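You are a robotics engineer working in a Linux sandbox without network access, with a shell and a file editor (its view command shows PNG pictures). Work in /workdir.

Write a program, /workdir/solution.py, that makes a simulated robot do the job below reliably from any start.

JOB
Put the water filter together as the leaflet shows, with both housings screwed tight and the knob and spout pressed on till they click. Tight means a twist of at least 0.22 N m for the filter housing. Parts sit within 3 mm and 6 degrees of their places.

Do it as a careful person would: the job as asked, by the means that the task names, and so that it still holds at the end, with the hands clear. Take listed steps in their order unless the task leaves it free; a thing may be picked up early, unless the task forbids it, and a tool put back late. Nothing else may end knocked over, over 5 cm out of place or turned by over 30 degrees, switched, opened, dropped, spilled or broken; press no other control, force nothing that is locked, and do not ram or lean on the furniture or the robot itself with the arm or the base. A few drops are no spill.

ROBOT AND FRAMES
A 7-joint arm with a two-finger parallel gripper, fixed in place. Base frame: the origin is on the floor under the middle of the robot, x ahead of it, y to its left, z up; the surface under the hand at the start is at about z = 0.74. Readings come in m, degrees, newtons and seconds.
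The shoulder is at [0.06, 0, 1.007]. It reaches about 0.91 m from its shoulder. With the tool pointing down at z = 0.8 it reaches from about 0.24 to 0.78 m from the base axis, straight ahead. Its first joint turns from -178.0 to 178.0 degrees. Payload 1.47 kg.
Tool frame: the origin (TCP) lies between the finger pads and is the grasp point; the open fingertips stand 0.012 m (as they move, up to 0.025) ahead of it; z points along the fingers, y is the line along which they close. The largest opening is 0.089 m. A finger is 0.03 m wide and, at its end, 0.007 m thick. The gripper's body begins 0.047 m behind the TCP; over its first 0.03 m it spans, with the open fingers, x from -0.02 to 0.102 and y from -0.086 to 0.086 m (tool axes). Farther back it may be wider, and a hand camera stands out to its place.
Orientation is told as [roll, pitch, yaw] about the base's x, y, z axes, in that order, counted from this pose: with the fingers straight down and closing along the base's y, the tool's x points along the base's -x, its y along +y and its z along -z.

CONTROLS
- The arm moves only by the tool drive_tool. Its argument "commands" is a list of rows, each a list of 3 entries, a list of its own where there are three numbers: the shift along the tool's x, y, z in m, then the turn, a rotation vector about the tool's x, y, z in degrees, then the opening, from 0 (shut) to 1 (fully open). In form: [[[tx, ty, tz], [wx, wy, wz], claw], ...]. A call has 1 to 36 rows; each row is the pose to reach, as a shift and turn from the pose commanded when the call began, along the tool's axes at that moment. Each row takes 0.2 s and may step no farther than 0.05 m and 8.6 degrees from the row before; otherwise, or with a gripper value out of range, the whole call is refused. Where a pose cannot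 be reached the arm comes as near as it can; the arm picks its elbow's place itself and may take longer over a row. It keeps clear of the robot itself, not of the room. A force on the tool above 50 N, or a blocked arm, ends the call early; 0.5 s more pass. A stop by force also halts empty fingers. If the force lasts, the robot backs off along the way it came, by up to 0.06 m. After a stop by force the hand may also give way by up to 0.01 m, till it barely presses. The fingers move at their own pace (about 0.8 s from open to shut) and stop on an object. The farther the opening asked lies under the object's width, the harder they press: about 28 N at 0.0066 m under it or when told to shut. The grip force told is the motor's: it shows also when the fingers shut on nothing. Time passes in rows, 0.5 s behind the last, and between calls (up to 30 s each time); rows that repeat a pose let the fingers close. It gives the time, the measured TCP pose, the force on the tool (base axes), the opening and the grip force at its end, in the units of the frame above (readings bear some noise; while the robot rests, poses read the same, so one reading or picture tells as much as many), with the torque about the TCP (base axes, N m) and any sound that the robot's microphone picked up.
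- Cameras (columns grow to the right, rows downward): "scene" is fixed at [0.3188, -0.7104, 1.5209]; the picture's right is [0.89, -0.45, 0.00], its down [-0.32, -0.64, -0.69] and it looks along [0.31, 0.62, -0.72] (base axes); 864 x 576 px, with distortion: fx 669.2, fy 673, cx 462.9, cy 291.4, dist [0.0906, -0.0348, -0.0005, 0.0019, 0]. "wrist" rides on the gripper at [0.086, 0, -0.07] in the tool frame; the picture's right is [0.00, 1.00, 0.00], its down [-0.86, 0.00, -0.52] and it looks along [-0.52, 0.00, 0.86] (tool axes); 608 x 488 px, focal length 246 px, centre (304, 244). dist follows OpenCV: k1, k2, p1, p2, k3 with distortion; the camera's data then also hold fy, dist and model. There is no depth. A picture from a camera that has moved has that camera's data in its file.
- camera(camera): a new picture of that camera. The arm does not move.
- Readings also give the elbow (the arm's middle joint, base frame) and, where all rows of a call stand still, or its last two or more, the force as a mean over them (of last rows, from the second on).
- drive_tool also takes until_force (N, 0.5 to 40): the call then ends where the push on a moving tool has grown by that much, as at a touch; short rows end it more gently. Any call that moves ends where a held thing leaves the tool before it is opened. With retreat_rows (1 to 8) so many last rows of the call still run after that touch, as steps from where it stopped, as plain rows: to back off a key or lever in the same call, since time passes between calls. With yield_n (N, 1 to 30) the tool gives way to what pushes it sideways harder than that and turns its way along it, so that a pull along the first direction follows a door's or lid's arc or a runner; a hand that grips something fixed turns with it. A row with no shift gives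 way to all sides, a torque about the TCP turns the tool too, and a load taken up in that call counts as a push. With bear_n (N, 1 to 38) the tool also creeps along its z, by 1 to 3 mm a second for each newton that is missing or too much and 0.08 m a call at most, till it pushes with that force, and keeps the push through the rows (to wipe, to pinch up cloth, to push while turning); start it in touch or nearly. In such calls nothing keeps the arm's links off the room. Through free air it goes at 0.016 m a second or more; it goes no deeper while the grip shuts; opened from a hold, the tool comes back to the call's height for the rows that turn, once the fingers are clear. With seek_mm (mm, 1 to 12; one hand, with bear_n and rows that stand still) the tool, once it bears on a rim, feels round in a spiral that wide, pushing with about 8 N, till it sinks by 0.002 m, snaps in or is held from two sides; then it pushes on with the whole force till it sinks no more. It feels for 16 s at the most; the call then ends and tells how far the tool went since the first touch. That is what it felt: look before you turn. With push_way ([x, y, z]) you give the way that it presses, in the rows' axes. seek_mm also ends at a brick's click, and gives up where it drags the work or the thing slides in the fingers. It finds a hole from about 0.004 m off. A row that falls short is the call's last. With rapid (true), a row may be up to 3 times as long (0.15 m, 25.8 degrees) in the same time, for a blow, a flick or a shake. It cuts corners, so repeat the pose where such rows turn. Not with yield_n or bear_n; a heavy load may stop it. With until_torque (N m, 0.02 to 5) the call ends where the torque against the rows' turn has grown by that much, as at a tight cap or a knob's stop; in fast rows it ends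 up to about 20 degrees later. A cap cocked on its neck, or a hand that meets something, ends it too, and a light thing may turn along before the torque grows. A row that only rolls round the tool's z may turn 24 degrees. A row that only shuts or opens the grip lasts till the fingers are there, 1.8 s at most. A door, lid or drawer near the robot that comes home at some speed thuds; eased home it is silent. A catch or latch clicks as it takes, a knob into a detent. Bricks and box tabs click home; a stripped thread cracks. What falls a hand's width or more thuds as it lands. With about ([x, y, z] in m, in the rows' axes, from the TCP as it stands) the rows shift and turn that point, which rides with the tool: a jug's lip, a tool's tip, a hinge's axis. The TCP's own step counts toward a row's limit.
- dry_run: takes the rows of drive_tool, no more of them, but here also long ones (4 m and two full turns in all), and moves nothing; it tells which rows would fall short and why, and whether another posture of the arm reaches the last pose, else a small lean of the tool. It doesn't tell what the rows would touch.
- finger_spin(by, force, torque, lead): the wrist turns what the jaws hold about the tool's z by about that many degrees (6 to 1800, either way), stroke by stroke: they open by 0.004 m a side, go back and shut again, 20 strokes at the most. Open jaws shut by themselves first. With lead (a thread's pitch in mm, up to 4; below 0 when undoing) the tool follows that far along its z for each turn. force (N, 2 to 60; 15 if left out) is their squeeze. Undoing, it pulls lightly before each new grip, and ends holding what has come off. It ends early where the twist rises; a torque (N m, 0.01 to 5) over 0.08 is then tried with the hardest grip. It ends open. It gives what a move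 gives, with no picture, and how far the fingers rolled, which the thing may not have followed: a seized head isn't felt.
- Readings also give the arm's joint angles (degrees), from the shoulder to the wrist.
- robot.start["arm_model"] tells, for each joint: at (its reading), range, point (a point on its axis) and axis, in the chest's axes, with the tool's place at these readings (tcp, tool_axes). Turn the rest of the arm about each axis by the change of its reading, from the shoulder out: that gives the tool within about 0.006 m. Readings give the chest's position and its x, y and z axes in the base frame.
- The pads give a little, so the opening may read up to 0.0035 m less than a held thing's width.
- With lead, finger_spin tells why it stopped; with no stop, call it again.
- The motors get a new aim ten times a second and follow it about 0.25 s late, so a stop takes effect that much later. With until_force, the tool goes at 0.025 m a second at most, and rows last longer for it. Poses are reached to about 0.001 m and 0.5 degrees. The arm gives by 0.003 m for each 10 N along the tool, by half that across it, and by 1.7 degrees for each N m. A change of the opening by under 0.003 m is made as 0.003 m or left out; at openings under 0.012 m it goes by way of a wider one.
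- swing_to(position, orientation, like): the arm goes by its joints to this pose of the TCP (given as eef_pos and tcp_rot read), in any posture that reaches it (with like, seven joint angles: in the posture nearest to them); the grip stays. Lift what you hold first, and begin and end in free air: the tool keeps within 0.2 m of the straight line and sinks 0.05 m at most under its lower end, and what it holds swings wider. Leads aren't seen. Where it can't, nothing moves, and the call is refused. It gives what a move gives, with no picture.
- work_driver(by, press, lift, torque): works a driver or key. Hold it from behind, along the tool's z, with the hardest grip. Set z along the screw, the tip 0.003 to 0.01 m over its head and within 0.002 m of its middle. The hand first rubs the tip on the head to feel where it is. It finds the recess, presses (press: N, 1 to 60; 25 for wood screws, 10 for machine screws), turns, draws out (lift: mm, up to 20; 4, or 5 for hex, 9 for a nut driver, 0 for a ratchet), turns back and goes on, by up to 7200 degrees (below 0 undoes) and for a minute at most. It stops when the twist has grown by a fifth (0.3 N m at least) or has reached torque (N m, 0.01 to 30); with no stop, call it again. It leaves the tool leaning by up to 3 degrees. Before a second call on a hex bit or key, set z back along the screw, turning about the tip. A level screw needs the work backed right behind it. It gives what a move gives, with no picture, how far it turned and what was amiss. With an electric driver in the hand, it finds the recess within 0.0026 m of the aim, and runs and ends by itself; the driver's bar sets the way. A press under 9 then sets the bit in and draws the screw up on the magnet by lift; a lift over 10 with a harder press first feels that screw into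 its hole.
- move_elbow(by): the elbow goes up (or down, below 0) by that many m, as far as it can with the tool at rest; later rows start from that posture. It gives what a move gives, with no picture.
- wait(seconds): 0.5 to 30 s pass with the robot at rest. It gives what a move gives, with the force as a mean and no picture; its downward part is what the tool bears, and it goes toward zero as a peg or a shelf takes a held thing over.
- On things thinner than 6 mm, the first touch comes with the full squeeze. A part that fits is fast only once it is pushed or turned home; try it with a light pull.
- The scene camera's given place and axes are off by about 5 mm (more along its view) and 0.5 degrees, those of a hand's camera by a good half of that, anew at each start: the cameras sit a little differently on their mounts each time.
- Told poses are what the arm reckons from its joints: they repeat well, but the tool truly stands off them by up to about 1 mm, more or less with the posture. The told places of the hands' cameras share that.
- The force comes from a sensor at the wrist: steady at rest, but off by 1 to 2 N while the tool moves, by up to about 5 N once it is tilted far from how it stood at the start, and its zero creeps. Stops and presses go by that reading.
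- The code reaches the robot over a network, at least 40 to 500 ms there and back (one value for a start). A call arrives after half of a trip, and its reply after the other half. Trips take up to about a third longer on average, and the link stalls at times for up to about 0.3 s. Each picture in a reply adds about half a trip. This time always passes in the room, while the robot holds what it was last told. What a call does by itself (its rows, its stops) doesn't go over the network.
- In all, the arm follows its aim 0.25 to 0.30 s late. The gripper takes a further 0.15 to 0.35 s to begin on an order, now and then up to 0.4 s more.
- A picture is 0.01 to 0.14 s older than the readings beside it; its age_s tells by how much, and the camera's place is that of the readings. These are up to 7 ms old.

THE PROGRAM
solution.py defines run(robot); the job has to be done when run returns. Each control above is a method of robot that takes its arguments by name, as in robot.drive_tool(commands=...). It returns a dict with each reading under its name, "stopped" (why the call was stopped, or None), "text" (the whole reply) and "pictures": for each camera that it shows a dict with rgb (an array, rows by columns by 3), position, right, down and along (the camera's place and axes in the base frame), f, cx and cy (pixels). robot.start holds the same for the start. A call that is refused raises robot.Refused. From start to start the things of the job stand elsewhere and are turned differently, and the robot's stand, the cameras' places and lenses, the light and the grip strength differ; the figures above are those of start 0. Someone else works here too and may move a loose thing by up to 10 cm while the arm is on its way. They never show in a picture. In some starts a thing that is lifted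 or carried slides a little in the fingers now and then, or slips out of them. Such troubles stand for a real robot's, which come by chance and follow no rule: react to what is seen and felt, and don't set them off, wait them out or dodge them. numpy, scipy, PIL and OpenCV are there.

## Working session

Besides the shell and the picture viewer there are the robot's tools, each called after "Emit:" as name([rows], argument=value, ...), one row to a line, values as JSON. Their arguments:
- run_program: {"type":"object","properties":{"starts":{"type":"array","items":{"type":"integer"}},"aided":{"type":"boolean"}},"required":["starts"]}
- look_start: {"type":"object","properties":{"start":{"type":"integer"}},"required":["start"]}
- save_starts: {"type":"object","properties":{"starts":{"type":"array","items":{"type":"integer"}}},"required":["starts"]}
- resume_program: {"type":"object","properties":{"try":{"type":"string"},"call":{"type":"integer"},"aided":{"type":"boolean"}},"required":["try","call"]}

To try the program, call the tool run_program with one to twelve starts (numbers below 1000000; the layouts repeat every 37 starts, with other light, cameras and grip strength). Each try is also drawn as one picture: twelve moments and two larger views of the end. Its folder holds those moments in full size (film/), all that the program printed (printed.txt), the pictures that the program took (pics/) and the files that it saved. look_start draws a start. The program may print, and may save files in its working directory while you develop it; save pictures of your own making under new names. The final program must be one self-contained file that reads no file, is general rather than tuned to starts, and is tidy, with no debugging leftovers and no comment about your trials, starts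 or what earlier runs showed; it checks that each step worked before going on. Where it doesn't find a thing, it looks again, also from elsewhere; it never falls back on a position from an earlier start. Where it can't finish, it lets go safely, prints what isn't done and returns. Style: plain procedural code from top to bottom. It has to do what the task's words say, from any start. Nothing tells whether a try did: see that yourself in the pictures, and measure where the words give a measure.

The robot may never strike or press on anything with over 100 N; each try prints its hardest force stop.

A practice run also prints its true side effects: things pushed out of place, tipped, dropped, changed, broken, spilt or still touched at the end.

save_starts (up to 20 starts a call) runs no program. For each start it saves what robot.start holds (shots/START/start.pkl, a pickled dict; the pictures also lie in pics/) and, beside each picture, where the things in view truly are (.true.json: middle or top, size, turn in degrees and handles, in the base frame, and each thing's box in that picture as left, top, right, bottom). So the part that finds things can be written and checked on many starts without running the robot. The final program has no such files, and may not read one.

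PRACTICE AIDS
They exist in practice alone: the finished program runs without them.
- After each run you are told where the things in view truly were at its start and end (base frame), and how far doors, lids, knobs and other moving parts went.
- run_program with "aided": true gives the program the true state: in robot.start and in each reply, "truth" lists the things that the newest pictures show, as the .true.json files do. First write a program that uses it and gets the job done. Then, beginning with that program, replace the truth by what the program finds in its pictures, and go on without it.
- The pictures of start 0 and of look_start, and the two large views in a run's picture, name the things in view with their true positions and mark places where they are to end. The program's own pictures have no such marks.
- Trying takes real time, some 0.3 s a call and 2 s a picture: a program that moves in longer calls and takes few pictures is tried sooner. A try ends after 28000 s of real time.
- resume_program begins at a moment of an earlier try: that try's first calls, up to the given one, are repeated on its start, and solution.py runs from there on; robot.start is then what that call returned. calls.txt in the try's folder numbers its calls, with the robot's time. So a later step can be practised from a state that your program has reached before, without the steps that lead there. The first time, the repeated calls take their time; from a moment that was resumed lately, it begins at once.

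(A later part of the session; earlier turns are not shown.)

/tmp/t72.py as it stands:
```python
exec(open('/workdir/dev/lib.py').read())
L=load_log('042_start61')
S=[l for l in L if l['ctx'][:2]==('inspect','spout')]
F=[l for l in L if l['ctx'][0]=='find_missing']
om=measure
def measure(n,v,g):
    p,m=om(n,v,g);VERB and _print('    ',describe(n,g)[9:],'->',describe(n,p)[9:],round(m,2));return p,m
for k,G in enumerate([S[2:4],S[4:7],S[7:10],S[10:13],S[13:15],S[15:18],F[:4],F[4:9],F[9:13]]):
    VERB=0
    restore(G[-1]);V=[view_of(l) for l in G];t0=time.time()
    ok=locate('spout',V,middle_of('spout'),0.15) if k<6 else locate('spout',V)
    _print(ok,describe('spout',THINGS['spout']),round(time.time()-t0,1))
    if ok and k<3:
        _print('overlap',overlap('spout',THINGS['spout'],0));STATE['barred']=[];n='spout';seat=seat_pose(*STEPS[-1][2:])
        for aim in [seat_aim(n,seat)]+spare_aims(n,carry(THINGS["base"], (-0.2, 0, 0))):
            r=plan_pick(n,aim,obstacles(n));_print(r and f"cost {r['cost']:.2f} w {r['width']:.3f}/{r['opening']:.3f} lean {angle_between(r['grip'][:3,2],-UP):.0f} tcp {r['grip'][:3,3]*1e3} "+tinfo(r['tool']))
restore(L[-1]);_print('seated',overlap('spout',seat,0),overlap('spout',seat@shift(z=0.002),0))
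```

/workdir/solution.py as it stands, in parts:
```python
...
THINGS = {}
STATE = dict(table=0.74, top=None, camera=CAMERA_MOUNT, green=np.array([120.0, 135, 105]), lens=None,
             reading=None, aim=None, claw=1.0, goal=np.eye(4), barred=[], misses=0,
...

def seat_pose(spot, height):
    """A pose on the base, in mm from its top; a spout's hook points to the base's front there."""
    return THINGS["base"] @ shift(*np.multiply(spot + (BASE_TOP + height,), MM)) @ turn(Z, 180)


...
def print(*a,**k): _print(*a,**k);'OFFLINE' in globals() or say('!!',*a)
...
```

```bash
cd /workdir; cat dev/src/c_*.py dev/src/d_*.py
```

```text
# ---------------------------------------------------------------- pictures

def ramp(value, low, high):
    return np.clip((value - low) / (high - low), 0, 1)


def colour_maps(rgb):
    """How well each pixel fits each colour, judged against the green of the table."""
    soft = cv2.GaussianBlur(rgb, (0, 0), 0.7)
    pixels = soft[:len(soft) * 4 // 5:3, ::3].reshape(-1, 3) + 1
    greenness = np.log(pixels[:, 1] ** 2 / (pixels[:, 0] * pixels[:, 2]))
    table = pixels[(greenness > 0.22) & (greenness < 0.6) & (pixels[:, 1] > 35) & (pixels[:, 1] > pixels[:, 2])]
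    if len(table) > 0.1 * len(pixels):
        STATE["green"] = np.median(table, 0)
    logs = np.log(0.9 * soft / STATE["green"].astype(np.float32) + 0.1)
    red, blue, light = logs[..., 0] - logs[..., 1], logs[..., 2] - logs[..., 1], logs.mean(2)
    maps = {"blue": ramp(blue - red, 0.12, 0.24) * ramp(blue + 0.5 * red, 0.02, 0.1),
            "teal": ramp(-red - 0.7 * blue, 0.12, 0.28),
            "red": ramp(red, 0.42, 0.55),
            "black": ramp(-light, 0.45, 0.7) * ramp(-np.hypot(red, blue), -0.45, -0.3)}
    maps["deep blue"] = maps["blue"] * ramp(blue, 0.3, 0.48)
    maps["wood"] = ramp(red - blue, 0.25, 0.38) * (1 - 0.5 * maps["red"])
    plain = ramp(-np.abs(red - blue), -0.22, -0.12)
    grey = ramp(red + blue, 0.1, 0.2) * plain
    maps["white"] = grey * ramp(light, -0.5, -0.25)
    maps["hole"] = ramp(-light, -0.1, 0.2)
    sparkle = ramp(np.abs(light - cv2.medianBlur(light, 5)), 0.06, 0.2)
    maps["metal"] = np.maximum.reduce([grey, maps["black"], plain * sparkle])
    maps["dull"] = 1 - maps["metal"]
    maps["green"] = ramp(-np.hypot(red, blue), -0.13, -0.07) * (1 - maps["black"])
    maps["paper"] = np.maximum(maps["white"], 0.5 - 0.5 * maps["green"])
    return {colour: fits.astype(np.float16) for colour, fits in maps.items()}


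def make_view(picture, tool, opening, scale=1.0):
    rgb = cv2.resize(picture["rgb"], None, fx=scale, fy=scale, interpolation=cv2.INTER_AREA).astype(np.float32)
    centre = (np.array([picture["cx"], picture["cy"]]) + 0.5) * scale - 0.5
    maps = colour_maps(rgb)
    STATE["lens"] = dict(size=rgb.shape[:2], focal=picture["f"] * scale, centre=centre)
    return dict(STATE["lens"], maps=maps, tool=tool, opening=opening, hand=place(hand_shape(opening), tool),
                image=cv2.GaussianBlur(rgb, (0, 0), 0.5) / STATE["green"].astype(np.float32))


def project(view, points):
    """The pixels of points; those behind the camera fall far outside the picture."""
    local = carry(inv(view["tool"] @ STATE["camera"]), points)
    return local[..., :2] / np.maximum(local[..., 2:], 0.002) * view["focal"] + view["centre"]


def sample(image, pixels):
    """The nearest pixel's value, and zero outside the picture."""
    column, row = np.moveaxis(np.rint(np.clip(pixels, -1, 9999)).astype(np.int32), -1, 0)
    inside = (column >= 0) & (row >= 0) & (column < image.shape[1]) & (row < image.shape[0])
    values = np.float32(image[row * inside, column * inside])
    values[~inside] = 0
    return values


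def outline(view, solids, grow):
    """A mask of the pixels that the solids cover, grown by some pixels."""
    mask = np.zeros(view["size"], np.uint8)
    camera = view["tool"] @ STATE["camera"]
    for solid in solids:
        if solid["bore"] is None:
            rim = np.array([[1, 1, 0], [1, -1, 0], [-1, -1, 0], [-1, 1, 0]])
        else:
            rim = rotation(Z, np.arange(16) * np.pi / 8) @ [1, 0, 0]
        ends = [carry(solid["pose"], (rim + side * UP) * solid["half"]) for side in (1, -1)]
        points = np.vstack([ends[0] + (ends[1] - ends[0]) * share for share in np.linspace(0, 1, 5)]
                           + [end + (np.roll(end, 1, 0) - end) * share for end in ends for share in (0.25, 0.5, 0.75)])
        points = points[(points - camera[:3, 3]) @ camera[:3, 2] > 0.008]
        if len(points) > 2:
            cv2.fillConvexPoly(mask, cv2.convexHull(np.rint(project(view, points)).astype(np.int32)), 1)
    return cv2.dilate(mask, np.ones((2 * grow + 1,) * 2, np.uint8)).astype(bool)


def hidden(solids, eye, points):
    """Whether a solid stands between the eye and each point."""
    rays = eye - points
    steps = np.r_[np.arange(0.002, 0.03, 0.003), np.arange(0.03, 0.2, 0.006)]
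    lengths = np.minimum(steps, norm(rays, axis=-1)[..., None] - 0.035)
    probes = points[..., None, :] + lengths[..., None] * unit(rays)[..., None, :]
    return distance(solids, probes, 0.001).min(-1) < -0.0003


def share_shown(name, tools, opening):
    """How much of a thing the camera sees from each tool pose."""
    points = points_of(name)
    points = points[np.linspace(0, len(points) - 1, min(len(points), 14)).astype(int)]
    view = dict(STATE["lens"], tool=np.eye(4))
    free = sample(~outline(view, hand_shape(opening), 8), project(view, carry(inv(tools), points)))
    eyes = (tools @ STATE["camera"])[:, None, :3, 3]
    return (free * ~hidden(obstacles(name), eyes, points[None].repeat(len(tools), 0))).mean(1)


def find_table(views):
    """The outline of the green top, counter-clockwise."""
    grid = np.stack(np.meshgrid(np.arange(-0.4, 1.3, 0.01), np.arange(-1.3, 1.3, 0.01), [STATE["table"]]), -1)[:, :, 0]
    green = np.max([sample(view["maps"]["green"] * ~outline(view, view["hand"], 25), project(view, grid))
                    for view in views], 0)
    green = cv2.morphologyEx((green > 0.6).astype(np.uint8), cv2.MORPH_OPEN, np.ones((5, 5), np.uint8))
    _, labels, stats, _ = cv2.connectedComponentsWithStats(green)
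    points = grid[labels == 1 + np.argmax(stats[1:, cv2.CC_STAT_AREA])][:, :2]
    return cv2.convexHull(points.astype(np.float32))[:, 0].astype(float)


# ---------------------------------------------------------------- finding a thing by its colours

def marks_of(kind):
    """Points of a thing that have to show a colour, as (colour, points, weight); the main colour comes first."""
    spacing = dict(base=0.03, leaflet=0.07, rack=0.025, housing=0.022, spout=0.014, ring=0.005).get(kind, 0.016)
    solids = SHAPES[kind][:1] if kind in ("base", "leaflet", "rack") else SHAPES[kind]
    groups = {}
    for solid in solids:
        groups.setdefault(solid["colour"], []).append(balls([solid], 0.002, spacing)[:, :3])
    marks = [(colour, np.vstack(parts), 0.15 if (kind, colour) == ("spout", "black") else 1.0)
             for colour, parts in groups.items()]
    if kind == "base":
        marks.append(("hole", np.array([SPOUT_HOLE + (BASE_TOP,)]) * MM, 0.15))
    if kind == "leaflet":
        beside = [carry(SHAPES[kind][0]["pose"], (x, y, 0)) for x in (-0.14, -0.1, -0.06) for y in (-0.222, 0.222)]
        marks.append(("green", np.array([(-0.012, y, 0) for y in np.linspace(-0.2, 0.2, 8)] + beside), 0.6))
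    if kind == "spout":
        marks.append(("dull", np.array([(x, 0, z) for x in (-0.012, 0.013) for z in (0.07, 0.09, 0.11, 0.13)]), 0.6))
    return sorted(marks, key=lambda mark: -len(mark[1]))


MARKS = {kind: marks_of(kind) for kind in SHAPES}
SIZE = {kind: norm(BALLS[kind][:, :3] - MIDDLE[kind], axis=1).max() + 0.01 for kind in SHAPES}
LEVEL = ("base", "leaflet", "rack", "block")
ANCHOR = dict(MIDDLE, spout=(0, 0, 0.033), ring=(0.025, 0, 0.002), leaflet=(0.015, 0, 0.026))


def evidence(name, view, grow=0):
    """Per colour, a vote from -1 to 1 at each pixel, and how much each pixel can tell."""
    kind = KIND[name]
    colours = [colour for colour, _, _ in MARKS[kind]]
    alike = {"paper", colours[0]} | ({"white", "black"} if kind == "spout" else set())
    others = [other for other in THINGS if other != name and other not in STATE["lost"]]
    blind = [solid for other in others if MARKS[KIND[other]][0][0] in alike for solid in solids_of(other)]
    seen = ~outline(view, view["hand"], 8) & ~outline(view, blind, 2)
    rows, columns = np.mgrid[:view["size"][0]:4, :view["size"][1]:4]
    camera = view["tool"] @ STATE["camera"]
    rays = np.dstack([(np.dstack([columns, rows]) - view["centre"]) / view["focal"], rows * 0 + 1]) @ camera[:3, :3].T
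    ground = camera[:3, 3] + rays * (STATE["table"] - camera[2, 3]) / np.minimum(rays[..., 2:], -1e-6)
    if kind in ("leaflet", "base", "rack", "block", "spout", "white cartridge", "black cartridge"):
        seen &= cv2.resize((on_table(ground) > 0.01).astype(np.uint8), view["size"][::-1]) > 0
    against = np.where(outline(view, obstacles(name), 1), 0.3, 1).astype(np.float32) * seen
    votes = {}
    for colour in colours:
        fits = cv2.dilate(np.float32(view["maps"][colour]) * seen, np.ones((2 * grow + 1,) * 2, np.uint8)) * seen
        votes[colour] = np.float16(np.dstack([fits - (1 - fits) * against, fits + (1 - fits) * against]))
    return votes


def agreement(name, views, votes, poses):
    """How well the pictures agree with each pose of a thing, from -1 to 1, and how much of it they show."""
    marks = MARKS[KIND[name]]
    sums = sum(sample(vote[colour], project(view, carry(poses, points))).mean(-2) * weight
               for colour, points, weight in marks for view, vote in zip(views, votes))
    sums /= sum(weight for _, _, weight in marks)
    return sums[..., 0] / (sums[..., 1] + 0.3), sums[..., 1]


def support(name, points):
    """The height of the level top under each point."""
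    height = np.full(points.shape[:-1], STATE["table"])
    for other, half, top in (("rack", (0.02, 0.085), 0.012), ("base", (0.05, 0.14), BASE_TOP * MM)):
        if other in THINGS and KIND[name] not in LEVEL:
            height[(np.abs(carry(inv(THINGS[other]), points)[..., :2]) < half).all(-1)] += top
    return height


def main_colour(name, views, votes, spots):
    """The sum of the pictures' votes for a thing's main colour at each spot."""
    colour = MARKS[KIND[name]][0][0]
    return sum(sample(vote[colour], project(view, spots))[:, 0] for view, vote in zip(views, votes))


def resting_guesses(name, views, votes, grid, rest, propped):
    """Poses of a resting thing, spread over the points of a grid on the table where its main colour shows."""
    kind = KIND[name]
    anchor = carry(rest, ANCHOR[kind])
    spots = np.c_[grid[:, :2], anchor[2] + (grid[:, 2] if propped else support(name, grid))]
    grid = grid[main_colour(name, views, votes, spots) > 0.2]
    yaws = turn(Z, np.arange(0, 360, 6.0 if SIZE[kind] > 0.07 else 15.0))
    spot, yaw = np.divmod(RANDOM.permutation(len(grid) * len(yaws))[:30000], len(yaws))
    poses = frame(place=grid[spot]) @ yaws[yaw] @ shift(*-anchor[:2]) @ rest
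    if not propped:
        poses[:, 2, 3] += support(name, carry(poses, MIDDLE[kind])) - STATE["table"]
    return poses


def tumbled_guesses(name, views, votes, grid):
    """Poses of a part, turned in any way and at any height over the grid where its main colour shows."""
    kind = KIND[name]
    spots = (grid[:, None] + np.arange(0.002, 0.1, 0.0045)[:, None] * UP).reshape(-1, 3)
    weights = np.maximum(main_colour(name, views, votes, spots), 0).astype(float) ** 4 + 1e-12
    spots = RANDOM.choice(spots, 30000, p=weights / weights.sum())
    axes = Rotation.from_quat(RANDOM.normal(size=(len(spots), 4))).as_matrix()
    poses = frame(axes, spots - axes @ ANCHOR[kind])
    return poses[carry(poses, MIDDLE[kind] * [[1, 1, 0], [1, 1, 2]])[..., 2].min(1) > STATE["table"]]


def climb(name, views, votes, pose):
    """The pose nearby that agrees best with the pictures; a part may also lean or lie higher."""
    kind = KIND[name]
    size, pivot = SIZE[kind], carry(pose, MIDDLE[kind])
    lean = 0.0 if kind in LEVEL else 0.6
    spread = np.array([1, 1, lean, lean / size, lean / size, 1 / size]) * max(0.005, size / 15)
    best = np.zeros(6)
    for _ in range(8):
        steps = spread * RANDOM.normal(size=(120, 6))
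        steps[::2, 2:5] *= 0.2
        steps += best
        score = agreement(name, views, votes, nudge(steps, pivot) @ pose)[0]
        score -= 0.1 * np.tanh((np.abs(steps[:, 2]) + norm(steps[:, 3:5], axis=1) * size) / 0.012)
        best = steps[np.argsort(-score)[:8]].mean(0)
        spread *= 0.75
    return nudge(best, pivot) @ pose, score.max()


def search(name, views, around=(0.45, 0.0), radius=1.1):
    """The poses of a thing that agree best with the pictures, as (pose, agreement), the best first."""
    kind = KIND[name]
    rough, votes = [evidence(name, view, 1) for view in views], [evidence(name, view) for view in views]
    steps = np.arange(-radius, radius, max(0.004, SIZE[kind] / 18))
    grid = np.stack(np.meshgrid(around[0] + steps, around[1] + steps, [STATE["table"]]), -1).reshape(-1, 3)
    grid = grid[on_table(grid) > 0]
    if not len(grid):
        return []
    fallen = name in STATE["lost"] and kind not in LEVEL
    guesses = [resting_guesses(name, views, rough, grid, rest, slope != 0)
               for slope in ((0, 21, -17) if fallen else (0,)) for rest in rest_poses(kind, slope)]
    if fallen or kind == "ring" and name in THINGS:
        guesses.append(tumbled_guesses(name, views, rough, grid))
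    found, ends = [], np.array([MIDDLE[kind], MIDDLE[kind] + (0, 0.1 * (kind == "base"), 0.05)])
    for poses in guesses:
        if len(poses):
            scores = [agreement(name, views, rough, some)[0] for some in batches(poses, 2000)]
            poses = poses[np.argsort(-np.concatenate(scores))]
        for _ in range(3):
            if len(poses):
                found.append(climb(name, views, votes, poses[0]))
                poses = poses[norm(carry(poses, ends) - carry(poses[0], ends), axis=-1).max(1) > 0.03]
    return sorted(found, key=lambda item: -item[1])


# ---------------------------------------------------------------- measuring a thing by its edges

def edges_of(solids, eye):
    """Points on the edges of the solids as seen from the eye, and the edges' directions there."""
    points, tangents = [], []
    for solid in solids:
        half, lines, circles = solid["half"], [], []
        if solid["colour"] is None:
            continue
        if solid["bore"] is None:
            corners = np.array([[1, 1, 1], [1, -1, 1], [-1, -1, 1], [-1, 1, 1]]) * half
            lines = list(zip(corners, np.roll(corners, 1, 0)))
        else:
            x, y, _ = carry(inv(solid["pose"]), eye)
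            if np.hypot(x, y) > 1.05 * half[0] and half[2] > 0.003:
                for side in (1, -1):
                    rim = rotation(Z, np.arctan2(y, x) + side * np.arccos(half[0] / np.hypot(x, y))) @ [half[0], 0, 0]
                    lines.append((rim - half[2] * UP, rim + half[2] * UP))
            if half[0] > 0.005 and solid["colour"] != "blue":
                circles = [(radius, z) for radius in (half[0], solid["bore"]) if radius for z in (half[2], -half[2])]
        for start, end in lines:
            count = int(np.clip(norm(end - start) / 0.004, 2, 30))
            points.append(carry(solid["pose"], start + (end - start) * (np.arange(count)[:, None] + 0.5) / count))
            tangents.append(np.tile(solid["pose"][:3, :3] @ unit(end - start), (count, 1)))
        for radius, z in circles:
            spokes = rotation(Z, np.linspace(0, 2 * np.pi, int(np.clip(radius / 0.0006, 12, 40)), endpoint=False))
            points.append(carry(solid["pose"], spokes @ [radius, 0, z]))
            tangents.append(spokes[:, :, 1] @ solid["pose"][:3, :3].T)
    return np.vstack(points), np.vstack(tangents)


def nearest_edge(image, pixels, normals, window):
    """How far along its normal the likeliest edge lies from each pixel, and how strong it is."""
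    steps = np.arange(-window - 2, window + 2.1, 0.5)
    aside = np.array([-1, 0, 1])[:, None, None, None] * (normals[:, None, ::-1] * [-1, 1])
    spots = pixels[:, None] + steps[:, None] * normals[:, None] + aside
    profile = np.stack([map_coordinates(image[..., channel], [spots[..., 1], spots[..., 0]], order=1, mode="nearest")
                        for channel in range(image.shape[2])], -1).mean(0)
    slope, steps = norm(profile[:, 2:] - profile[:, :-2], axis=-1), steps[1:-1]
    peaks = (slope >= np.roll(slope, 1, 1)) & (slope >= np.roll(slope, -1, 1)) & (np.abs(steps) <= window)
    best = np.argmax(peaks * np.tanh(slope / 0.2) * np.exp(-0.5 * (steps / window) ** 2), 1)[:, None]
    strength = np.take_along_axis(slope * peaks, best, 1)
    weight = np.maximum(slope - 0.6 * strength, 0) * (np.abs(steps - steps[best]) <= 1.5) + 1e-9
    return (weight * steps).sum(1) / weight.sum(1), strength[:, 0]


def edge_equations(name, view, pose, window):
    """Linear equations, one for each visible edge point, for a step of the thing and a step of the camera."""
    kind = KIND[name]
    camera = view["tool"] @ STATE["camera"]
    solids = place(SHAPES[kind], pose)
    points, tangents = edges_of(solids, camera[:3, 3])
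    pixels = project(view, points)
    keep = ((pixels > 6) & (pixels < np.array(view["size"][::-1]) - 6)).all(1)
    keep &= (carry(inv(camera), points)[:, 2] > 0.02) & (points[:, 2] > STATE["table"] - 0.02)
    keep[keep] = ~hidden(solids + view["hand"] + obstacles(name), camera[:3, 3], points[keep])
    points, tangents, pixels = points[keep], tangents[keep], pixels[keep]
    normals = unit(project(view, points + 1e-4 * tangents) - pixels)[:, ::-1] * [1, -1]
    image = view["image"]
    if window > 2.5 or kind == "spout":
        image = np.dstack([0.3 * image, view["maps"][MARKS[kind][0][0]]])
    offset, strength = nearest_edge(image, pixels, normals, window)
    local = carry(inv(camera), points)
    slope = np.c_[normals, -(normals * local[:, :2]).sum(1) / local[:, 2]] * view["focal"] / local[:, 2:]
    outer = slope @ camera[:3, :3].T
    rows = np.c_[outer, np.cross(points - carry(pose, MIDDLE[kind]), outer), -slope, -np.cross(local, slope)]
    return rows, offset, ramp(strength, 0.03, 0.09)


def fit(name, views, start, slack, axes=np.eye(3), calibrate=False, windows=(8, 5, 3, 2, 2, 2)):
    """Lays the thing's edges on those in the pictures; gives its pose and the share of edges that were met.

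    slack is how far it may be off from start along and about the axes, in mm and degrees.
    """
    middle, pose = MIDDLE[KIND[name]], start
    slack = np.r_[np.multiply(slack[:3], MM), np.radians(slack[3:]), [0.004] * 3, [0.007] * 3]
    firmness = np.diag(1 / slack) @ np.kron(np.diag([1, 1, 0, 0]), axes.T) + np.diag(np.r_[[0] * 6, 1 / slack[6:]])
    free = 12 if calibrate else 6
    firmness = (firmness.T @ firmness)[:free, :free]
    for window in windows:
        rows, offset, trust = (np.concatenate(part) for part in
                               zip(*[edge_equations(name, view, pose, window) for view in views]))
        rows, step = rows[:, :free], np.zeros(free)
        so_far = np.r_[difference(pose, start, carry(start, middle)),
                       difference(inv(CAMERA_MOUNT) @ STATE["camera"], np.eye(4), np.zeros(3))][:free]
        for scale in (window, window / 2, window / 4, window / 4):
            weight = trust / (1 + ((offset - rows @ step) / scale) ** 2) / (window / 2) ** 2
            step = np.linalg.solve(rows.T * weight @ rows + firmness, rows.T * weight @ offset - firmness @ so_far)
        pose = nudge(step[:6], carry(pose, middle)) @ pose
        if calibrate:
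            STATE["camera"] = STATE["camera"] @ nudge(step[6:], np.zeros(3))
    return pose, np.sum(trust * (np.abs(offset - rows @ step) < 1.0)) / (len(trust) + 10)


def tidy(kind, pose):
    """The same pose with a round part's meaningless spin taken out, and either-way parts top up."""
    if kind in LEVEL or kind == "spout":
        return pose
    if kind in ("ring", "white cartridge", "black cartridge") and pose[2, 2] < -0.3:
        pose = pose @ end_over_end(kind)
    return along(pose[:3, 2], pose[:3, 3])


def laid_flat(name, pose):
    """The resting pose that a measured pose comes close to, or None if the thing leans on something."""
    kind = KIND[name]
    middle, rests = carry(pose, MIDDLE[kind]), rest_poses(kind)
    for rest in rests + [rests[0] @ end_over_end(kind)] * (kind == "knob"):
        yaw = heading(pose[:3, 2]) - heading(rest[:3, 2]) if abs(rest[2, 2]) < 0.5 else heading(pose[:3, 0])
        flat = shift(middle[0], middle[1], support(name, middle[None])[0]) @ turn(Z, yaw) @ rest
        tilt = max(angle_between(flat[:3, axis], pose[:3, axis]) for axis in ((0, 2) if kind == "spout" else (2,)))
        if abs(carry(flat, MIDDLE[kind])[2] - middle[2]) < 0.002 and np.radians(tilt) * SIZE[kind] < 0.003:
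            return flat
    return None


def in_socket(pose):
    """Whether a spout at this pose stands in its socket."""
    return norm(pose[:3, 3] - seat_pose(SPOUT_HOLE, -14.5)[:3, 3]) < 0.01 and pose[2, 2] > 0.98


def measure(name, views, guess):
    """The pose of a thing that stands or lies somewhere near guess, and the share of edges that were met."""
    kind = KIND[name]
    if kind in LEVEL:
        return fit(name, views, guess, (10, 10, 0.1, 0.01, 0.01, 10))
    if kind == "spout" and in_socket(guess):
        upright = frame(rotation(Z, np.radians(heading(guess[:3, 0]))), seat_pose(SPOUT_HOLE, -14.5)[:3, 3])
        return fit(name, views, upright, (0.4, 0.4, 0.15, 1, 1, 10))
    pose, met = fit(name, views, guess, (6, 6, 4, 6, 6, 10))
    flat = laid_flat(name, pose)
    if flat is not None:
        pose, met = fit(name, views, flat, (3, 3, 0.05, 0.02, 0.02, 3), windows=(2, 2, 2))
    return tidy(kind, pose), met
```

```bash
cd /workdir; timeout 550 python3 /tmp/t72.py 2>&1 | tail -20 | cut -c1-200
```

```text
True spout at [ 0.6314 -0.0206  0.7694] tilt 72.5 err [1.1 1.5 2.8] true tilt 72 yaw -64.0 2.0
overlap 0.0
cost 2.18 w 0.028/0.044 lean 70 tcp [ 4.3122 16.0933 50.0641] tilt 23 yz 0.39 xz -0.02 spare 0.157
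cost 0.47 w 0.028/0.044 lean 70 tcp [ 0.     16.661  43.3974] tilt 9 yz -0.15 xz 0.04 spare 0.129
True spout at [ 0.6316 -0.0222  0.7729] tilt 71.9 err [ 1.2 -0.   6.1] true tilt 72 yaw -64.0 2.7
overlap 0.0
cost 2.07 w 0.028/0.044 lean 70 tcp [ 4.3122 16.0933 50.0641] tilt 20 yz 0.35 xz -0.01 spare 0.151
cost 0.31 w 0.028/0.044 lean 70 tcp [ 0.     16.661  43.3974] tilt 7 yz -0.11 xz 0.03 spare 0.123
True spout at [ 0.631  -0.0212  0.7697] tilt 71.4 err [0.7 0.9 3.5] true tilt 72 yaw -64.0 3.3
overlap 0.0
cost 2.29 w 0.028/0.044 lean 60 tcp [ 0.     15.3549 52.8651] tilt 17 yz -0.23 xz 0.18 spare 0.178
cost 0.54 w 0.028/0.044 lean 70 tcp [ 0.     16.661  43.3974] tilt 14 yz -0.23 xz 0.01 spare 0.132
True spout at [ 0.6314 -0.0225  0.7716] tilt 72.0 err [ 1.  -0.3  4.9] true tilt 72 yaw -64.0 3.0
True spout at [ 0.6316 -0.0224  0.774 ] tilt 71.5 err [ 1.1 -0.2  6.9] true tilt 72 yaw -64.0 2.0
True spout at [ 0.6312 -0.0215  0.772 ] tilt 72.7 err [0.8 0.6 5.3] true tilt 72 yaw -64.0 2.9
True spout at [ 0.6314 -0.0221  0.7689] tilt 72.6 err [1.1 0.  2.2] true tilt 72 yaw -64.0 4.1
True spout at [ 0.6305 -0.0216  0.7692] tilt 72.0 err [0.2 0.5 2.6] true tilt 72 yaw -64.0 5.7
True spout at [ 0.6311 -0.0217  0.7676] tilt 72.7 err [0.8 0.4 1. ] true tilt 72 yaw -64.0 3.9
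seated 0.07692307692307693 0.07692307692307693
```

```bash
cd /workdir; cat dev/src/[a-y]_*.py > solution.py; awk 'length>120{print FILENAME": "FNR": "length}' solution.py; python3 -m pyflakes solution.py 2>&1 | head; python3 - <<'EOF'
import ast,re
s=open('/workdir/solution.py').read();t=ast.parse(s)
names=[]
for n in t.body:
    if isinstance(n,(ast.FunctionDef,ast.ClassDef)): names.append(n.name)
    elif isinstance(n,ast.Assign):
        for x in n.targets:
            names+= [y.id for y in ast.walk(x) if isinstance(y,ast.Name)]
loads=[n.id for n in ast.walk(t) if isinstance(n,ast.Name) and isinstance(n.ctx,ast.Load)]
print('unused',[n for n in names if n not in loads])
import collections
print('dups',[k for k,v in collections.Counter(names).items() if v>1])
for f in [n for n in t.body if isinstance(n,ast.FunctionDef)]:
    L={n.id for n in ast.walk(f) if isinstance(n,ast.Name) and isinstance(n.ctx,ast.Load)}
    S={n.id for n in ast.walk(f) if isinstance(n,ast.Name) and isinstance(n.ctx,ast.Store)}|{a.arg for a in f.args.args}
    if S-L-{'_'}: print(f.name,S-L)
for k in re.findall(r'(\w+)=',s[s.index('STATE = dict'):s.index('def seat_pose')]): print(k,len(re.findall(r'STATE\["%s"\]'%k,s)),end='; ')
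EOF
wc solution.py; cp -r dev/src /tmp/src_049
```

```text
python3.13: No module named pyflakes
unused []
dups []
table 15; top 3; camera 15; green 3; lens 3; reading 5; aim 19; claw 4; goal 2; barred 3; misses 4; held 27; grip 5; fast 11; doubted 2; lost 12; sought 3; fitted 4;  1866 11844 91448 solution.py
```

Emit:
run_program(starts=[111,112,113,114,115,116,117,118,119,120,121,122])

```text
start 111: the program ran to its end; ended at 1193 s after 632 calls; force stops 0; side effects: none; picture: runs/049_start111/film.png
truly, at the start (base frame, m): sealing ring middle [0.59, -0.345, 0.754], turned -90.0 degrees; white filter cartridge middle [0.515, -0.017, 0.787], turned 167.0 degrees; sealing ring middle [0.59, -0.435, 0.754], turned -90.0 degrees; black filter cartridge middle [0.803, -0.044, 0.787], turned 32.0 degrees; filter housing middle [0.764, 0.11, 0.768], turned 89.0 degrees; filter housing middle [0.531, 0.176, 0.768], turned -22.0 degrees; spout middle [0.767, -0.079, 0.751], turned -67.0 degrees; tap knob middle [0.736, -0.207, 0.751], turned 24.0 degrees
truly, at the end (base frame, m): sealing ring middle [0.64, -0.008, 0.77], turned -92.0 degrees; white filter cartridge middle [0.64, -0.008, 0.83], turned 166.0 degrees; sealing ring middle [0.64, -0.096, 0.77], turned -76.0 degrees; black filter cartridge middle [0.64, -0.096, 0.83], turned 47.0 degrees; filter housing middle [0.64, -0.008, 0.839], turned 124.0 degrees; filter housing middle [0.64, -0.096, 0.839], turned -103.0 degrees; spout middle [0.637, -0.166, 0.831], turned -90.0 degrees; tap knob middle [0.622, -0.21, 0.779], turned 29.0 degrees
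the filter is put together

start 112: the program ran to its end; ended at 1156 s after 598 calls; force stops 0; side effects: none; picture: runs/049_start112/film.png
truly, at the start (base frame, m): sealing ring middle [0.59, -0.345, 0.754], turned -90.0 degrees; white filter cartridge middle [0.549, -0.167, 0.787], turned 101.0 degrees; sealing ring middle [0.59, -0.435, 0.754], turned -90.0 degrees; black filter cartridge middle [0.474, -0.07, 0.787], turned 168.0 degrees; filter housing middle [0.701, 0.079, 0.768], turned 50.0 degrees; filter housing middle [0.736, 0.319, 0.768], turned -104.0 degrees; spout middle [0.775, -0.029, 0.751], turned -20.0 degrees; tap knob middle [0.768, -0.496, 0.751], turned 83.0 degrees
truly, at the end (base frame, m): sealing ring middle [0.64, -0.008, 0.77], turned -78.0 degrees; white filter cartridge middle [0.64, -0.008, 0.83], turned 109.0 degrees; sealing ring middle [0.64, -0.096, 0.77], turned -87.0 degrees; black filter cartridge middle [0.641, -0.096, 0.83], turned 162.0 degrees; filter housing middle [0.64, -0.008, 0.839], turned 92.0 degrees; filter housing middle [0.64, -0.096, 0.839], turned -116.0 degrees; spout middle [0.637, -0.166, 0.831], turned -90.0 degrees; tap knob middle [0.622, -0.21, 0.779], turned 93.0 degrees
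trying again: stopped in row 11: the held thing left the tool; the commanded pose is now the measured one
the filter is put together

start 113: the program ran to its end; ended at 1140 s after 501 calls; force stops 0; side effects: none; picture: runs/049_start113/film.png
truly, at the start (base frame, m): sealing ring middle [0.54, -0.145, 0.754], turned -90.0 degrees; white filter cartridge middle [0.61, 0.457, 0.787], turned 7.0 degrees; sealing ring middle [0.54, -0.235, 0.754], turned -90.0 degrees; black filter cartridge middle [0.444, 0.148, 0.787], turned 8.0 degrees; filter housing middle [0.418, 0.331, 0.768], turned 84.0 degrees; filter housing middle [0.785, 0.455, 0.768], turned 69.0 degrees; spout middle [0.623, -0.139, 0.751], turned 126.0 degrees; tap knob middle [0.698, 0.062, 0.751], turned 27.0 degrees
truly, at the end (base frame, m): sealing ring middle [0.59, 0.192, 0.77], turned -98.0 degrees; white filter cartridge middle [0.59, 0.192, 0.83], turned 12.0 degrees; sealing ring middle [0.59, 0.105, 0.77], turned -90.0 degrees; black filter cartridge middle [0.591, 0.104, 0.83], turned 18.0 degrees; filter housing middle [0.59, 0.192, 0.839], turned 122.0 degrees; filter housing middle [0.59, 0.104, 0.839], turned -98.0 degrees; spout middle [0.587, 0.034, 0.831], turned -90.0 degrees; tap knob middle [0.572, -0.01, 0.779], turned 32.0 degrees
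the filter is put together

start 114: the program ran to its end; ended at 1057 s after 518 calls; force stops 0; side effects: none; picture: runs/049_start114/film.png
truly, at the start (base frame, m): sealing ring middle [0.54, -0.145, 0.754], turned -90.0 degrees; white filter cartridge middle [0.452, 0.28, 0.787], turned 52.0 degrees; sealing ring middle [0.54, -0.235, 0.754], turned -90.0 degrees; black filter cartridge middle [0.74, 0.474, 0.787], turned 136.0 degrees; filter housing middle [0.473, 0.118, 0.768], turned -157.0 degrees; filter housing middle [0.674, 0.311, 0.768], turned -90.0 degrees; spout middle [0.666, 0.111, 0.751], turned 108.0 degrees; tap knob middle [0.677, -0.036, 0.751], turned 14.0 degrees
truly, at the end (base frame, m): sealing ring middle [0.59, 0.193, 0.77], turned -87.0 degrees; white filter cartridge middle [0.59, 0.193, 0.83], turned 58.0 degrees; sealing ring middle [0.59, 0.104, 0.77], turned -102.0 degrees; black filter cartridge middle [0.59, 0.104, 0.83], turned 136.0 degrees; filter housing middle [0.59, 0.104, 0.839], turned 109.0 degrees; filter housing middle [0.59, 0.192, 0.839], turned 138.0 degrees; spout middle [0.587, 0.034, 0.831], turned -89.0 degrees; tap knob middle [0.572, -0.01, 0.779], turned 15.0 degrees
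the filter is put together

start 115: the program ran to its end; ended at 1031 s after 478 calls; force stops 0; side effects: none; picture: runs/049_start115/film.png
truly, at the start (base frame, m): sealing ring middle [0.541, -0.103, 0.754], turned -86.0 degrees; white filter cartridge middle [0.521, 0.537, 0.787], turned 0.0 degrees; sealing ring middle [0.539, -0.189, 0.754], turned -92.0 degrees; black filter cartridge middle [0.671, 0.38, 0.787], turned -77.0 degrees; filter housing middle [0.462, 0.329, 0.768], turned 162.0 degrees; filter housing middle [0.766, 0.121, 0.768], turned 172.0 degrees; spout middle [0.524, 0.135, 0.752], turned -129.0 degrees; tap knob middle [0.678, -0.231, 0.751], turned 18.0 degrees
truly, at the end (base frame, m): sealing ring middle [0.59, 0.242, 0.77], turned -77.0 degrees; white filter cartridge middle [0.591, 0.242, 0.83], turned -5.0 degrees; sealing ring middle [0.59, 0.154, 0.77], turned -92.0 degrees; black filter cartridge middle [0.59, 0.155, 0.83], turned -77.0 degrees; filter housing middle [0.59, 0.242, 0.839], turned 124.0 degrees; filter housing middle [0.59, 0.154, 0.839], turned -80.0 degrees; spout middle [0.587, 0.085, 0.831], turned -92.0 degrees; tap knob middle [0.572, 0.04, 0.779], turned 23.0 degrees
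the filter is put together

start 116: the program ran to its end; ended at 1190 s after 506 calls; force stops 0; side effects: none; picture: runs/049_start116/film.png
truly, at the start (base frame, m): sealing ring middle [0.539, -0.2, 0.754], turned -90.0 degrees; white filter cartridge middle [0.63, 0.441, 0.787], turned -48.0 degrees; sealing ring middle [0.54, -0.285, 0.754], turned -90.0 degrees; black filter cartridge middle [0.517, 0.089, 0.787], turned -128.0 degrees; filter housing middle [0.714, 0.0, 0.768], turned -105.0 degrees; filter housing middle [0.656, 0.329, 0.768], turned 179.0 degrees; spout middle [0.47, -0.093, 0.751], turned -93.0 degrees; tap knob middle [0.795, -0.145, 0.751], turned 158.0 degrees
truly, at the end (base frame, m): sealing ring middle [0.59, 0.143, 0.77], turned -88.0 degrees; white filter cartridge middle [0.59, 0.142, 0.83], turned -43.0 degrees; sealing ring middle [0.59, 0.054, 0.77], turned -89.0 degrees; black filter cartridge middle [0.59, 0.054, 0.83], turned -144.0 degrees; filter housing middle [0.59, 0.142, 0.839], turned 129.0 degrees; filter housing middle [0.59, 0.054, 0.839], turned -86.0 degrees; spout middle [0.587, -0.016, 0.831], turned -90.0 degrees; tap knob middle [0.572, -0.06, 0.779], turned 152.0 degrees
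the filter is put together

start 117: the program ran to its end; ended at 1132 s after 554 calls; force stops 0; side effects: none; picture: runs/049_start117/film.png
truly, at the start (base frame, m): sealing ring middle [0.59, -0.195, 0.754], turned -90.0 degrees; white filter cartridge middle [0.551, 0.449, 0.787], turned -64.0 degrees; sealing ring middle [0.59, -0.285, 0.754], turned -90.0 degrees; black filter cartridge middle [0.567, 0.073, 0.787], turned 164.0 degrees; filter housing middle [0.462, 0.078, 0.768], turned 131.0 degrees; filter housing middle [0.695, 0.303, 0.768], turned -16.0 degrees; spout middle [0.73, -0.2, 0.751], turned 80.0 degrees; tap knob middle [0.554, -0.075, 0.751], turned 34.0 degrees
truly, at the end (base frame, m): sealing ring middle [0.64, 0.142, 0.77], turned -90.0 degrees; white filter cartridge middle [0.641, 0.142, 0.83], turned -59.0 degrees; sealing ring middle [0.64, 0.054, 0.77], turned -91.0 degrees; black filter cartridge middle [0.64, 0.054, 0.83], turned 169.0 degrees; filter housing middle [0.64, 0.054, 0.839], turned 177.0 degrees; filter housing middle [0.64, 0.142, 0.839], turned -71.0 degrees; spout middle [0.637, -0.016, 0.831], turned -90.0 degrees; tap knob middle [0.622, -0.06, 0.779], turned 29.0 degrees
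the filter is put together

start 118: the program ran to its end; ended at 1121 s after 547 calls; force stops 0; side effects: none; picture: runs/049_start118/film.png
truly, at the start (base frame, m): sealing ring middle [0.587, -0.148, 0.754], turned -91.0 degrees; white filter cartridge middle [0.54, 0.068, 0.787], turned -16.0 degrees; sealing ring middle [0.59, -0.235, 0.754], turned -90.0 degrees; black filter cartridge middle [0.515, 0.292, 0.787], turned -51.0 degrees; filter housing middle [0.822, 0.25, 0.768], turned 86.0 degrees; filter housing middle [0.563, 0.452, 0.768], turned -27.0 degrees; spout middle [0.569, -0.078, 0.75], turned -132.0 degrees; tap knob middle [0.813, -0.206, 0.751], turned -111.0 degrees
truly, at the end (base frame, m): sealing ring middle [0.64, 0.193, 0.77], turned -94.0 degrees; white filter cartridge middle [0.64, 0.192, 0.83], turned -11.0 degrees; sealing ring middle [0.64, 0.104, 0.77], turned -76.0 degrees; black filter cartridge middle [0.64, 0.104, 0.83], turned -47.0 degrees; filter housing middle [0.64, 0.192, 0.839], turned 24.0 degrees; filter housing middle [0.64, 0.104, 0.839], turned -102.0 degrees; spout middle [0.637, 0.034, 0.831], turned -90.0 degrees; tap knob middle [0.622, -0.01, 0.779], turned -106.0 degrees
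the filter is put together

start 119: the program ran to its end; ended at 1083 s after 513 calls; force stops 0; side effects: none; picture: runs/049_start119/film.png
truly, at the start (base frame, m): sealing ring middle [0.541, -0.15, 0.754], turned -89.0 degrees; white filter cartridge middle [0.555, 0.324, 0.787], turned 87.0 degrees; sealing ring middle [0.541, -0.229, 0.754], turned -89.0 degrees; black filter cartridge middle [0.521, 0.225, 0.787], turned -164.0 degrees; filter housing middle [0.678, 0.481, 0.768], turned 60.0 degrees; filter housing middle [0.683, 0.226, 0.768], turned -87.0 degrees; spout middle [0.701, 0.053, 0.751], turned 66.0 degrees; tap knob middle [0.612, -0.115, 0.751], turned 172.0 degrees
truly, at the end (base frame, m): sealing ring middle [0.59, 0.192, 0.77], turned -85.0 degrees; white filter cartridge middle [0.591, 0.192, 0.83], turned 87.0 degrees; sealing ring middle [0.59, 0.104, 0.77], turned 163.0 degrees; black filter cartridge middle [0.59, 0.104, 0.83], turned -158.0 degrees; filter housing middle [0.59, 0.104, 0.839], turned -70.0 degrees; filter housing middle [0.59, 0.192, 0.839], turned 130.0 degrees; spout middle [0.587, 0.034, 0.831], turned -90.0 degrees; tap knob middle [0.572, -0.01, 0.779], turned 168.0 degrees
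trying again: stopped in row 8: the held thing left the tool; the commanded pose is now the measured one
the filter is put together

start 120: the program ran to its end; ended at 1154 s after 551 calls; force stops 0; side effects: none; picture: runs/049_start120/film.png
truly, at the start (base frame, m): sealing ring middle [0.539, -0.097, 0.754], turned -90.0 degrees; white filter cartridge middle [0.747, 0.107, 0.787], turned -143.0 degrees; sealing ring middle [0.54, -0.185, 0.754], turned -90.0 degrees; black filter cartridge middle [0.553, 0.344, 0.787], turned -129.0 degrees; filter housing middle [0.587, 0.56, 0.768], turned 54.0 degrees; filter housing middle [0.697, 0.386, 0.768], turned 71.0 degrees; spout middle [0.393, 0.09, 0.751], turned 64.0 degrees; tap knob middle [0.714, -0.251, 0.751], turned -172.0 degrees
truly, at the end (base frame, m): sealing ring middle [0.59, 0.242, 0.77], turned -91.0 degrees; white filter cartridge middle [0.59, 0.242, 0.83], turned -138.0 degrees; sealing ring middle [0.59, 0.154, 0.77], turned -89.0 degrees; black filter cartridge middle [0.59, 0.154, 0.83], turned -129.0 degrees; filter housing middle [0.59, 0.154, 0.839], turned -43.0 degrees; filter housing middle [0.59, 0.242, 0.839], turned 136.0 degrees; spout middle [0.587, 0.085, 0.831], turned -92.0 degrees; tap knob middle [0.572, 0.04, 0.779], turned -167.0 degrees
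trying again: stopped in row 4: the held thing left the tool; the commanded pose is now the measured one
trying again: stopped in row 11: the held thing left the tool; the commanded pose is now the measured one
the filter is put together

start 121: the program ran to its end; ended at 1218 s after 541 calls; force stops 0; side effects: none; picture: runs/049_start121/film.png
truly, at the start (base frame, m): sealing ring middle [0.64, -0.195, 0.754], turned -90.0 degrees; white filter cartridge middle [0.737, 0.34, 0.787], turned -71.0 degrees; sealing ring middle [0.64, -0.285, 0.754], turned -90.0 degrees; black filter cartridge middle [0.657, 0.273, 0.787], turned -96.0 degrees; filter housing middle [0.478, 0.112, 0.768], turned 148.0 degrees; filter housing middle [0.847, 0.14, 0.768], turned 138.0 degrees; spout middle [0.756, -0.061, 0.751], turned 62.0 degrees; tap knob middle [0.625, 0.065, 0.751], turned 36.0 degrees
truly, at the end (base frame, m): sealing ring middle [0.689, 0.142, 0.77], turned -89.0 degrees; white filter cartridge middle [0.69, 0.142, 0.83], turned -71.0 degrees; sealing ring middle [0.69, 0.054, 0.77], turned -91.0 degrees; black filter cartridge middle [0.691, 0.054, 0.83], turned -87.0 degrees; filter housing middle [0.69, 0.054, 0.839], turned -117.0 degrees; filter housing middle [0.69, 0.142, 0.839], turned 113.0 degrees; spout middle [0.687, -0.016, 0.831], turned -90.0 degrees; tap knob middle [0.672, -0.06, 0.779], turned 30.0 degrees
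the filter is put together

start 122: the program ran to its end; ended at 1102 s after 550 calls; force stops 0; side effects: none; picture: runs/049_start122/film.png
truly, at the start (base frame, m): sealing ring middle [0.54, -0.295, 0.754], turned -90.0 degrees; white filter cartridge middle [0.543, 0.145, 0.787], turned 6.0 degrees; sealing ring middle [0.54, -0.385, 0.754], turned -90.0 degrees; black filter cartridge middle [0.524, 0.207, 0.787], turned -166.0 degrees; filter housing middle [0.522, 0.312, 0.768], turned 104.0 degrees; filter housing middle [0.676, 0.177, 0.768], turned 167.0 degrees; spout middle [0.469, -0.031, 0.751], turned 74.0 degrees; tap knob middle [0.568, -0.458, 0.751], turned -93.0 degrees
truly, at the end (base frame, m): sealing ring middle [0.59, 0.042, 0.77], turned -108.0 degrees; white filter cartridge middle [0.591, 0.042, 0.83], turned 7.0 degrees; sealing ring middle [0.59, -0.046, 0.77], turned -91.0 degrees; black filter cartridge middle [0.59, -0.046, 0.83], turned -171.0 degrees; filter housing middle [0.59, -0.046, 0.839], turned -107.0 degrees; filter housing middle [0.59, 0.042, 0.839], turned 105.0 degrees; spout middle [0.587, -0.116, 0.831], turned -90.0 degrees; tap knob middle [0.572, -0.16, 0.779], turned -99.0 degrees
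the filter is put together
```

View /workdir/runs/049_start120/film.png

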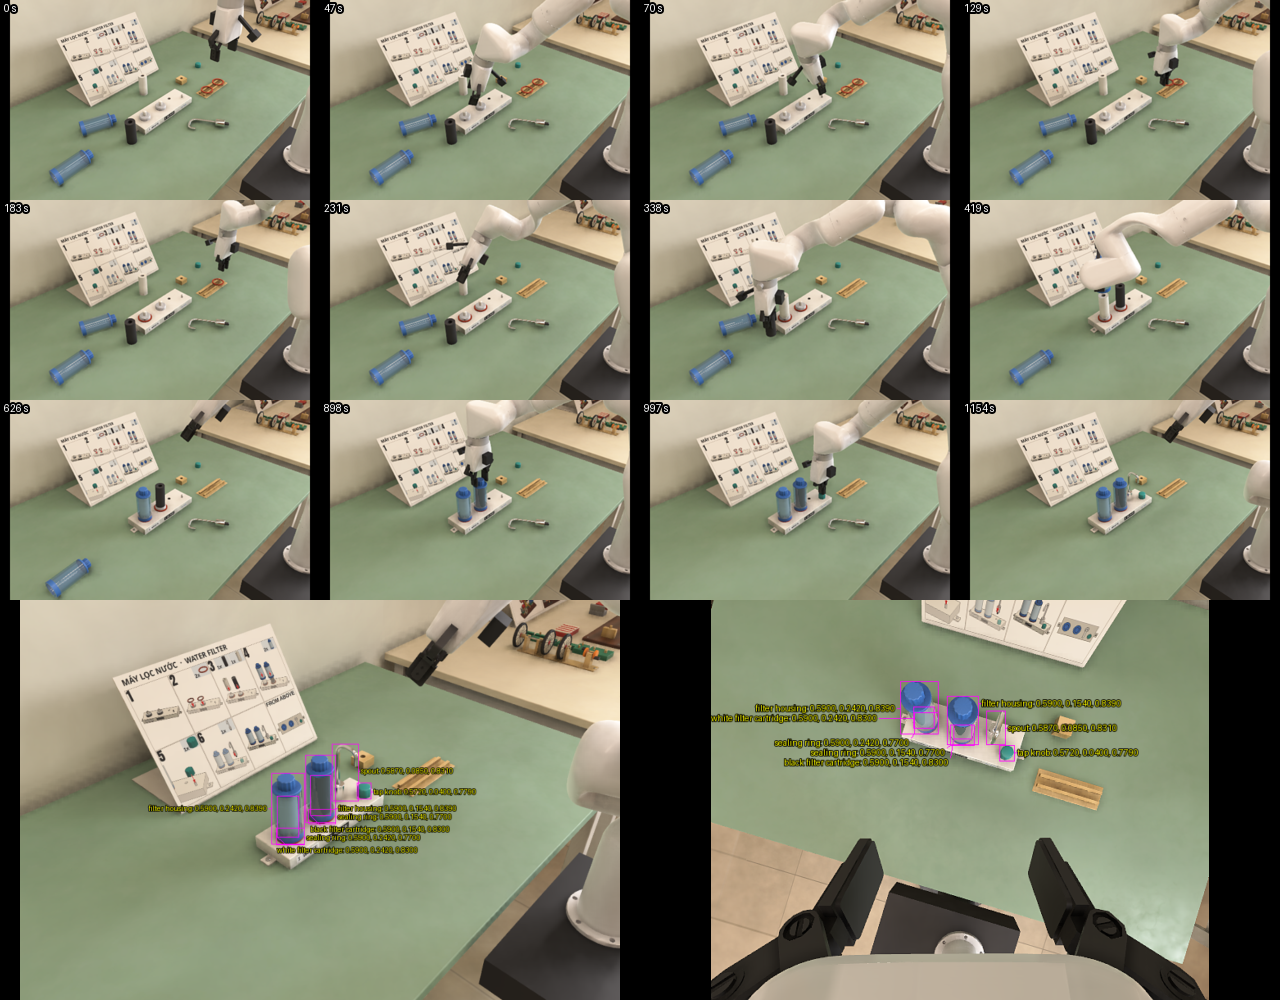

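```bash
cd /workdir; ls runs/049_start120; df -h /workdir | tail -1; du -sh runs
```

```text
calls.txt
film
film.png
pics
printed.txt
solution.py
/dev/vda        252G  9.5G   72G  12% /
7.1G	runs
```

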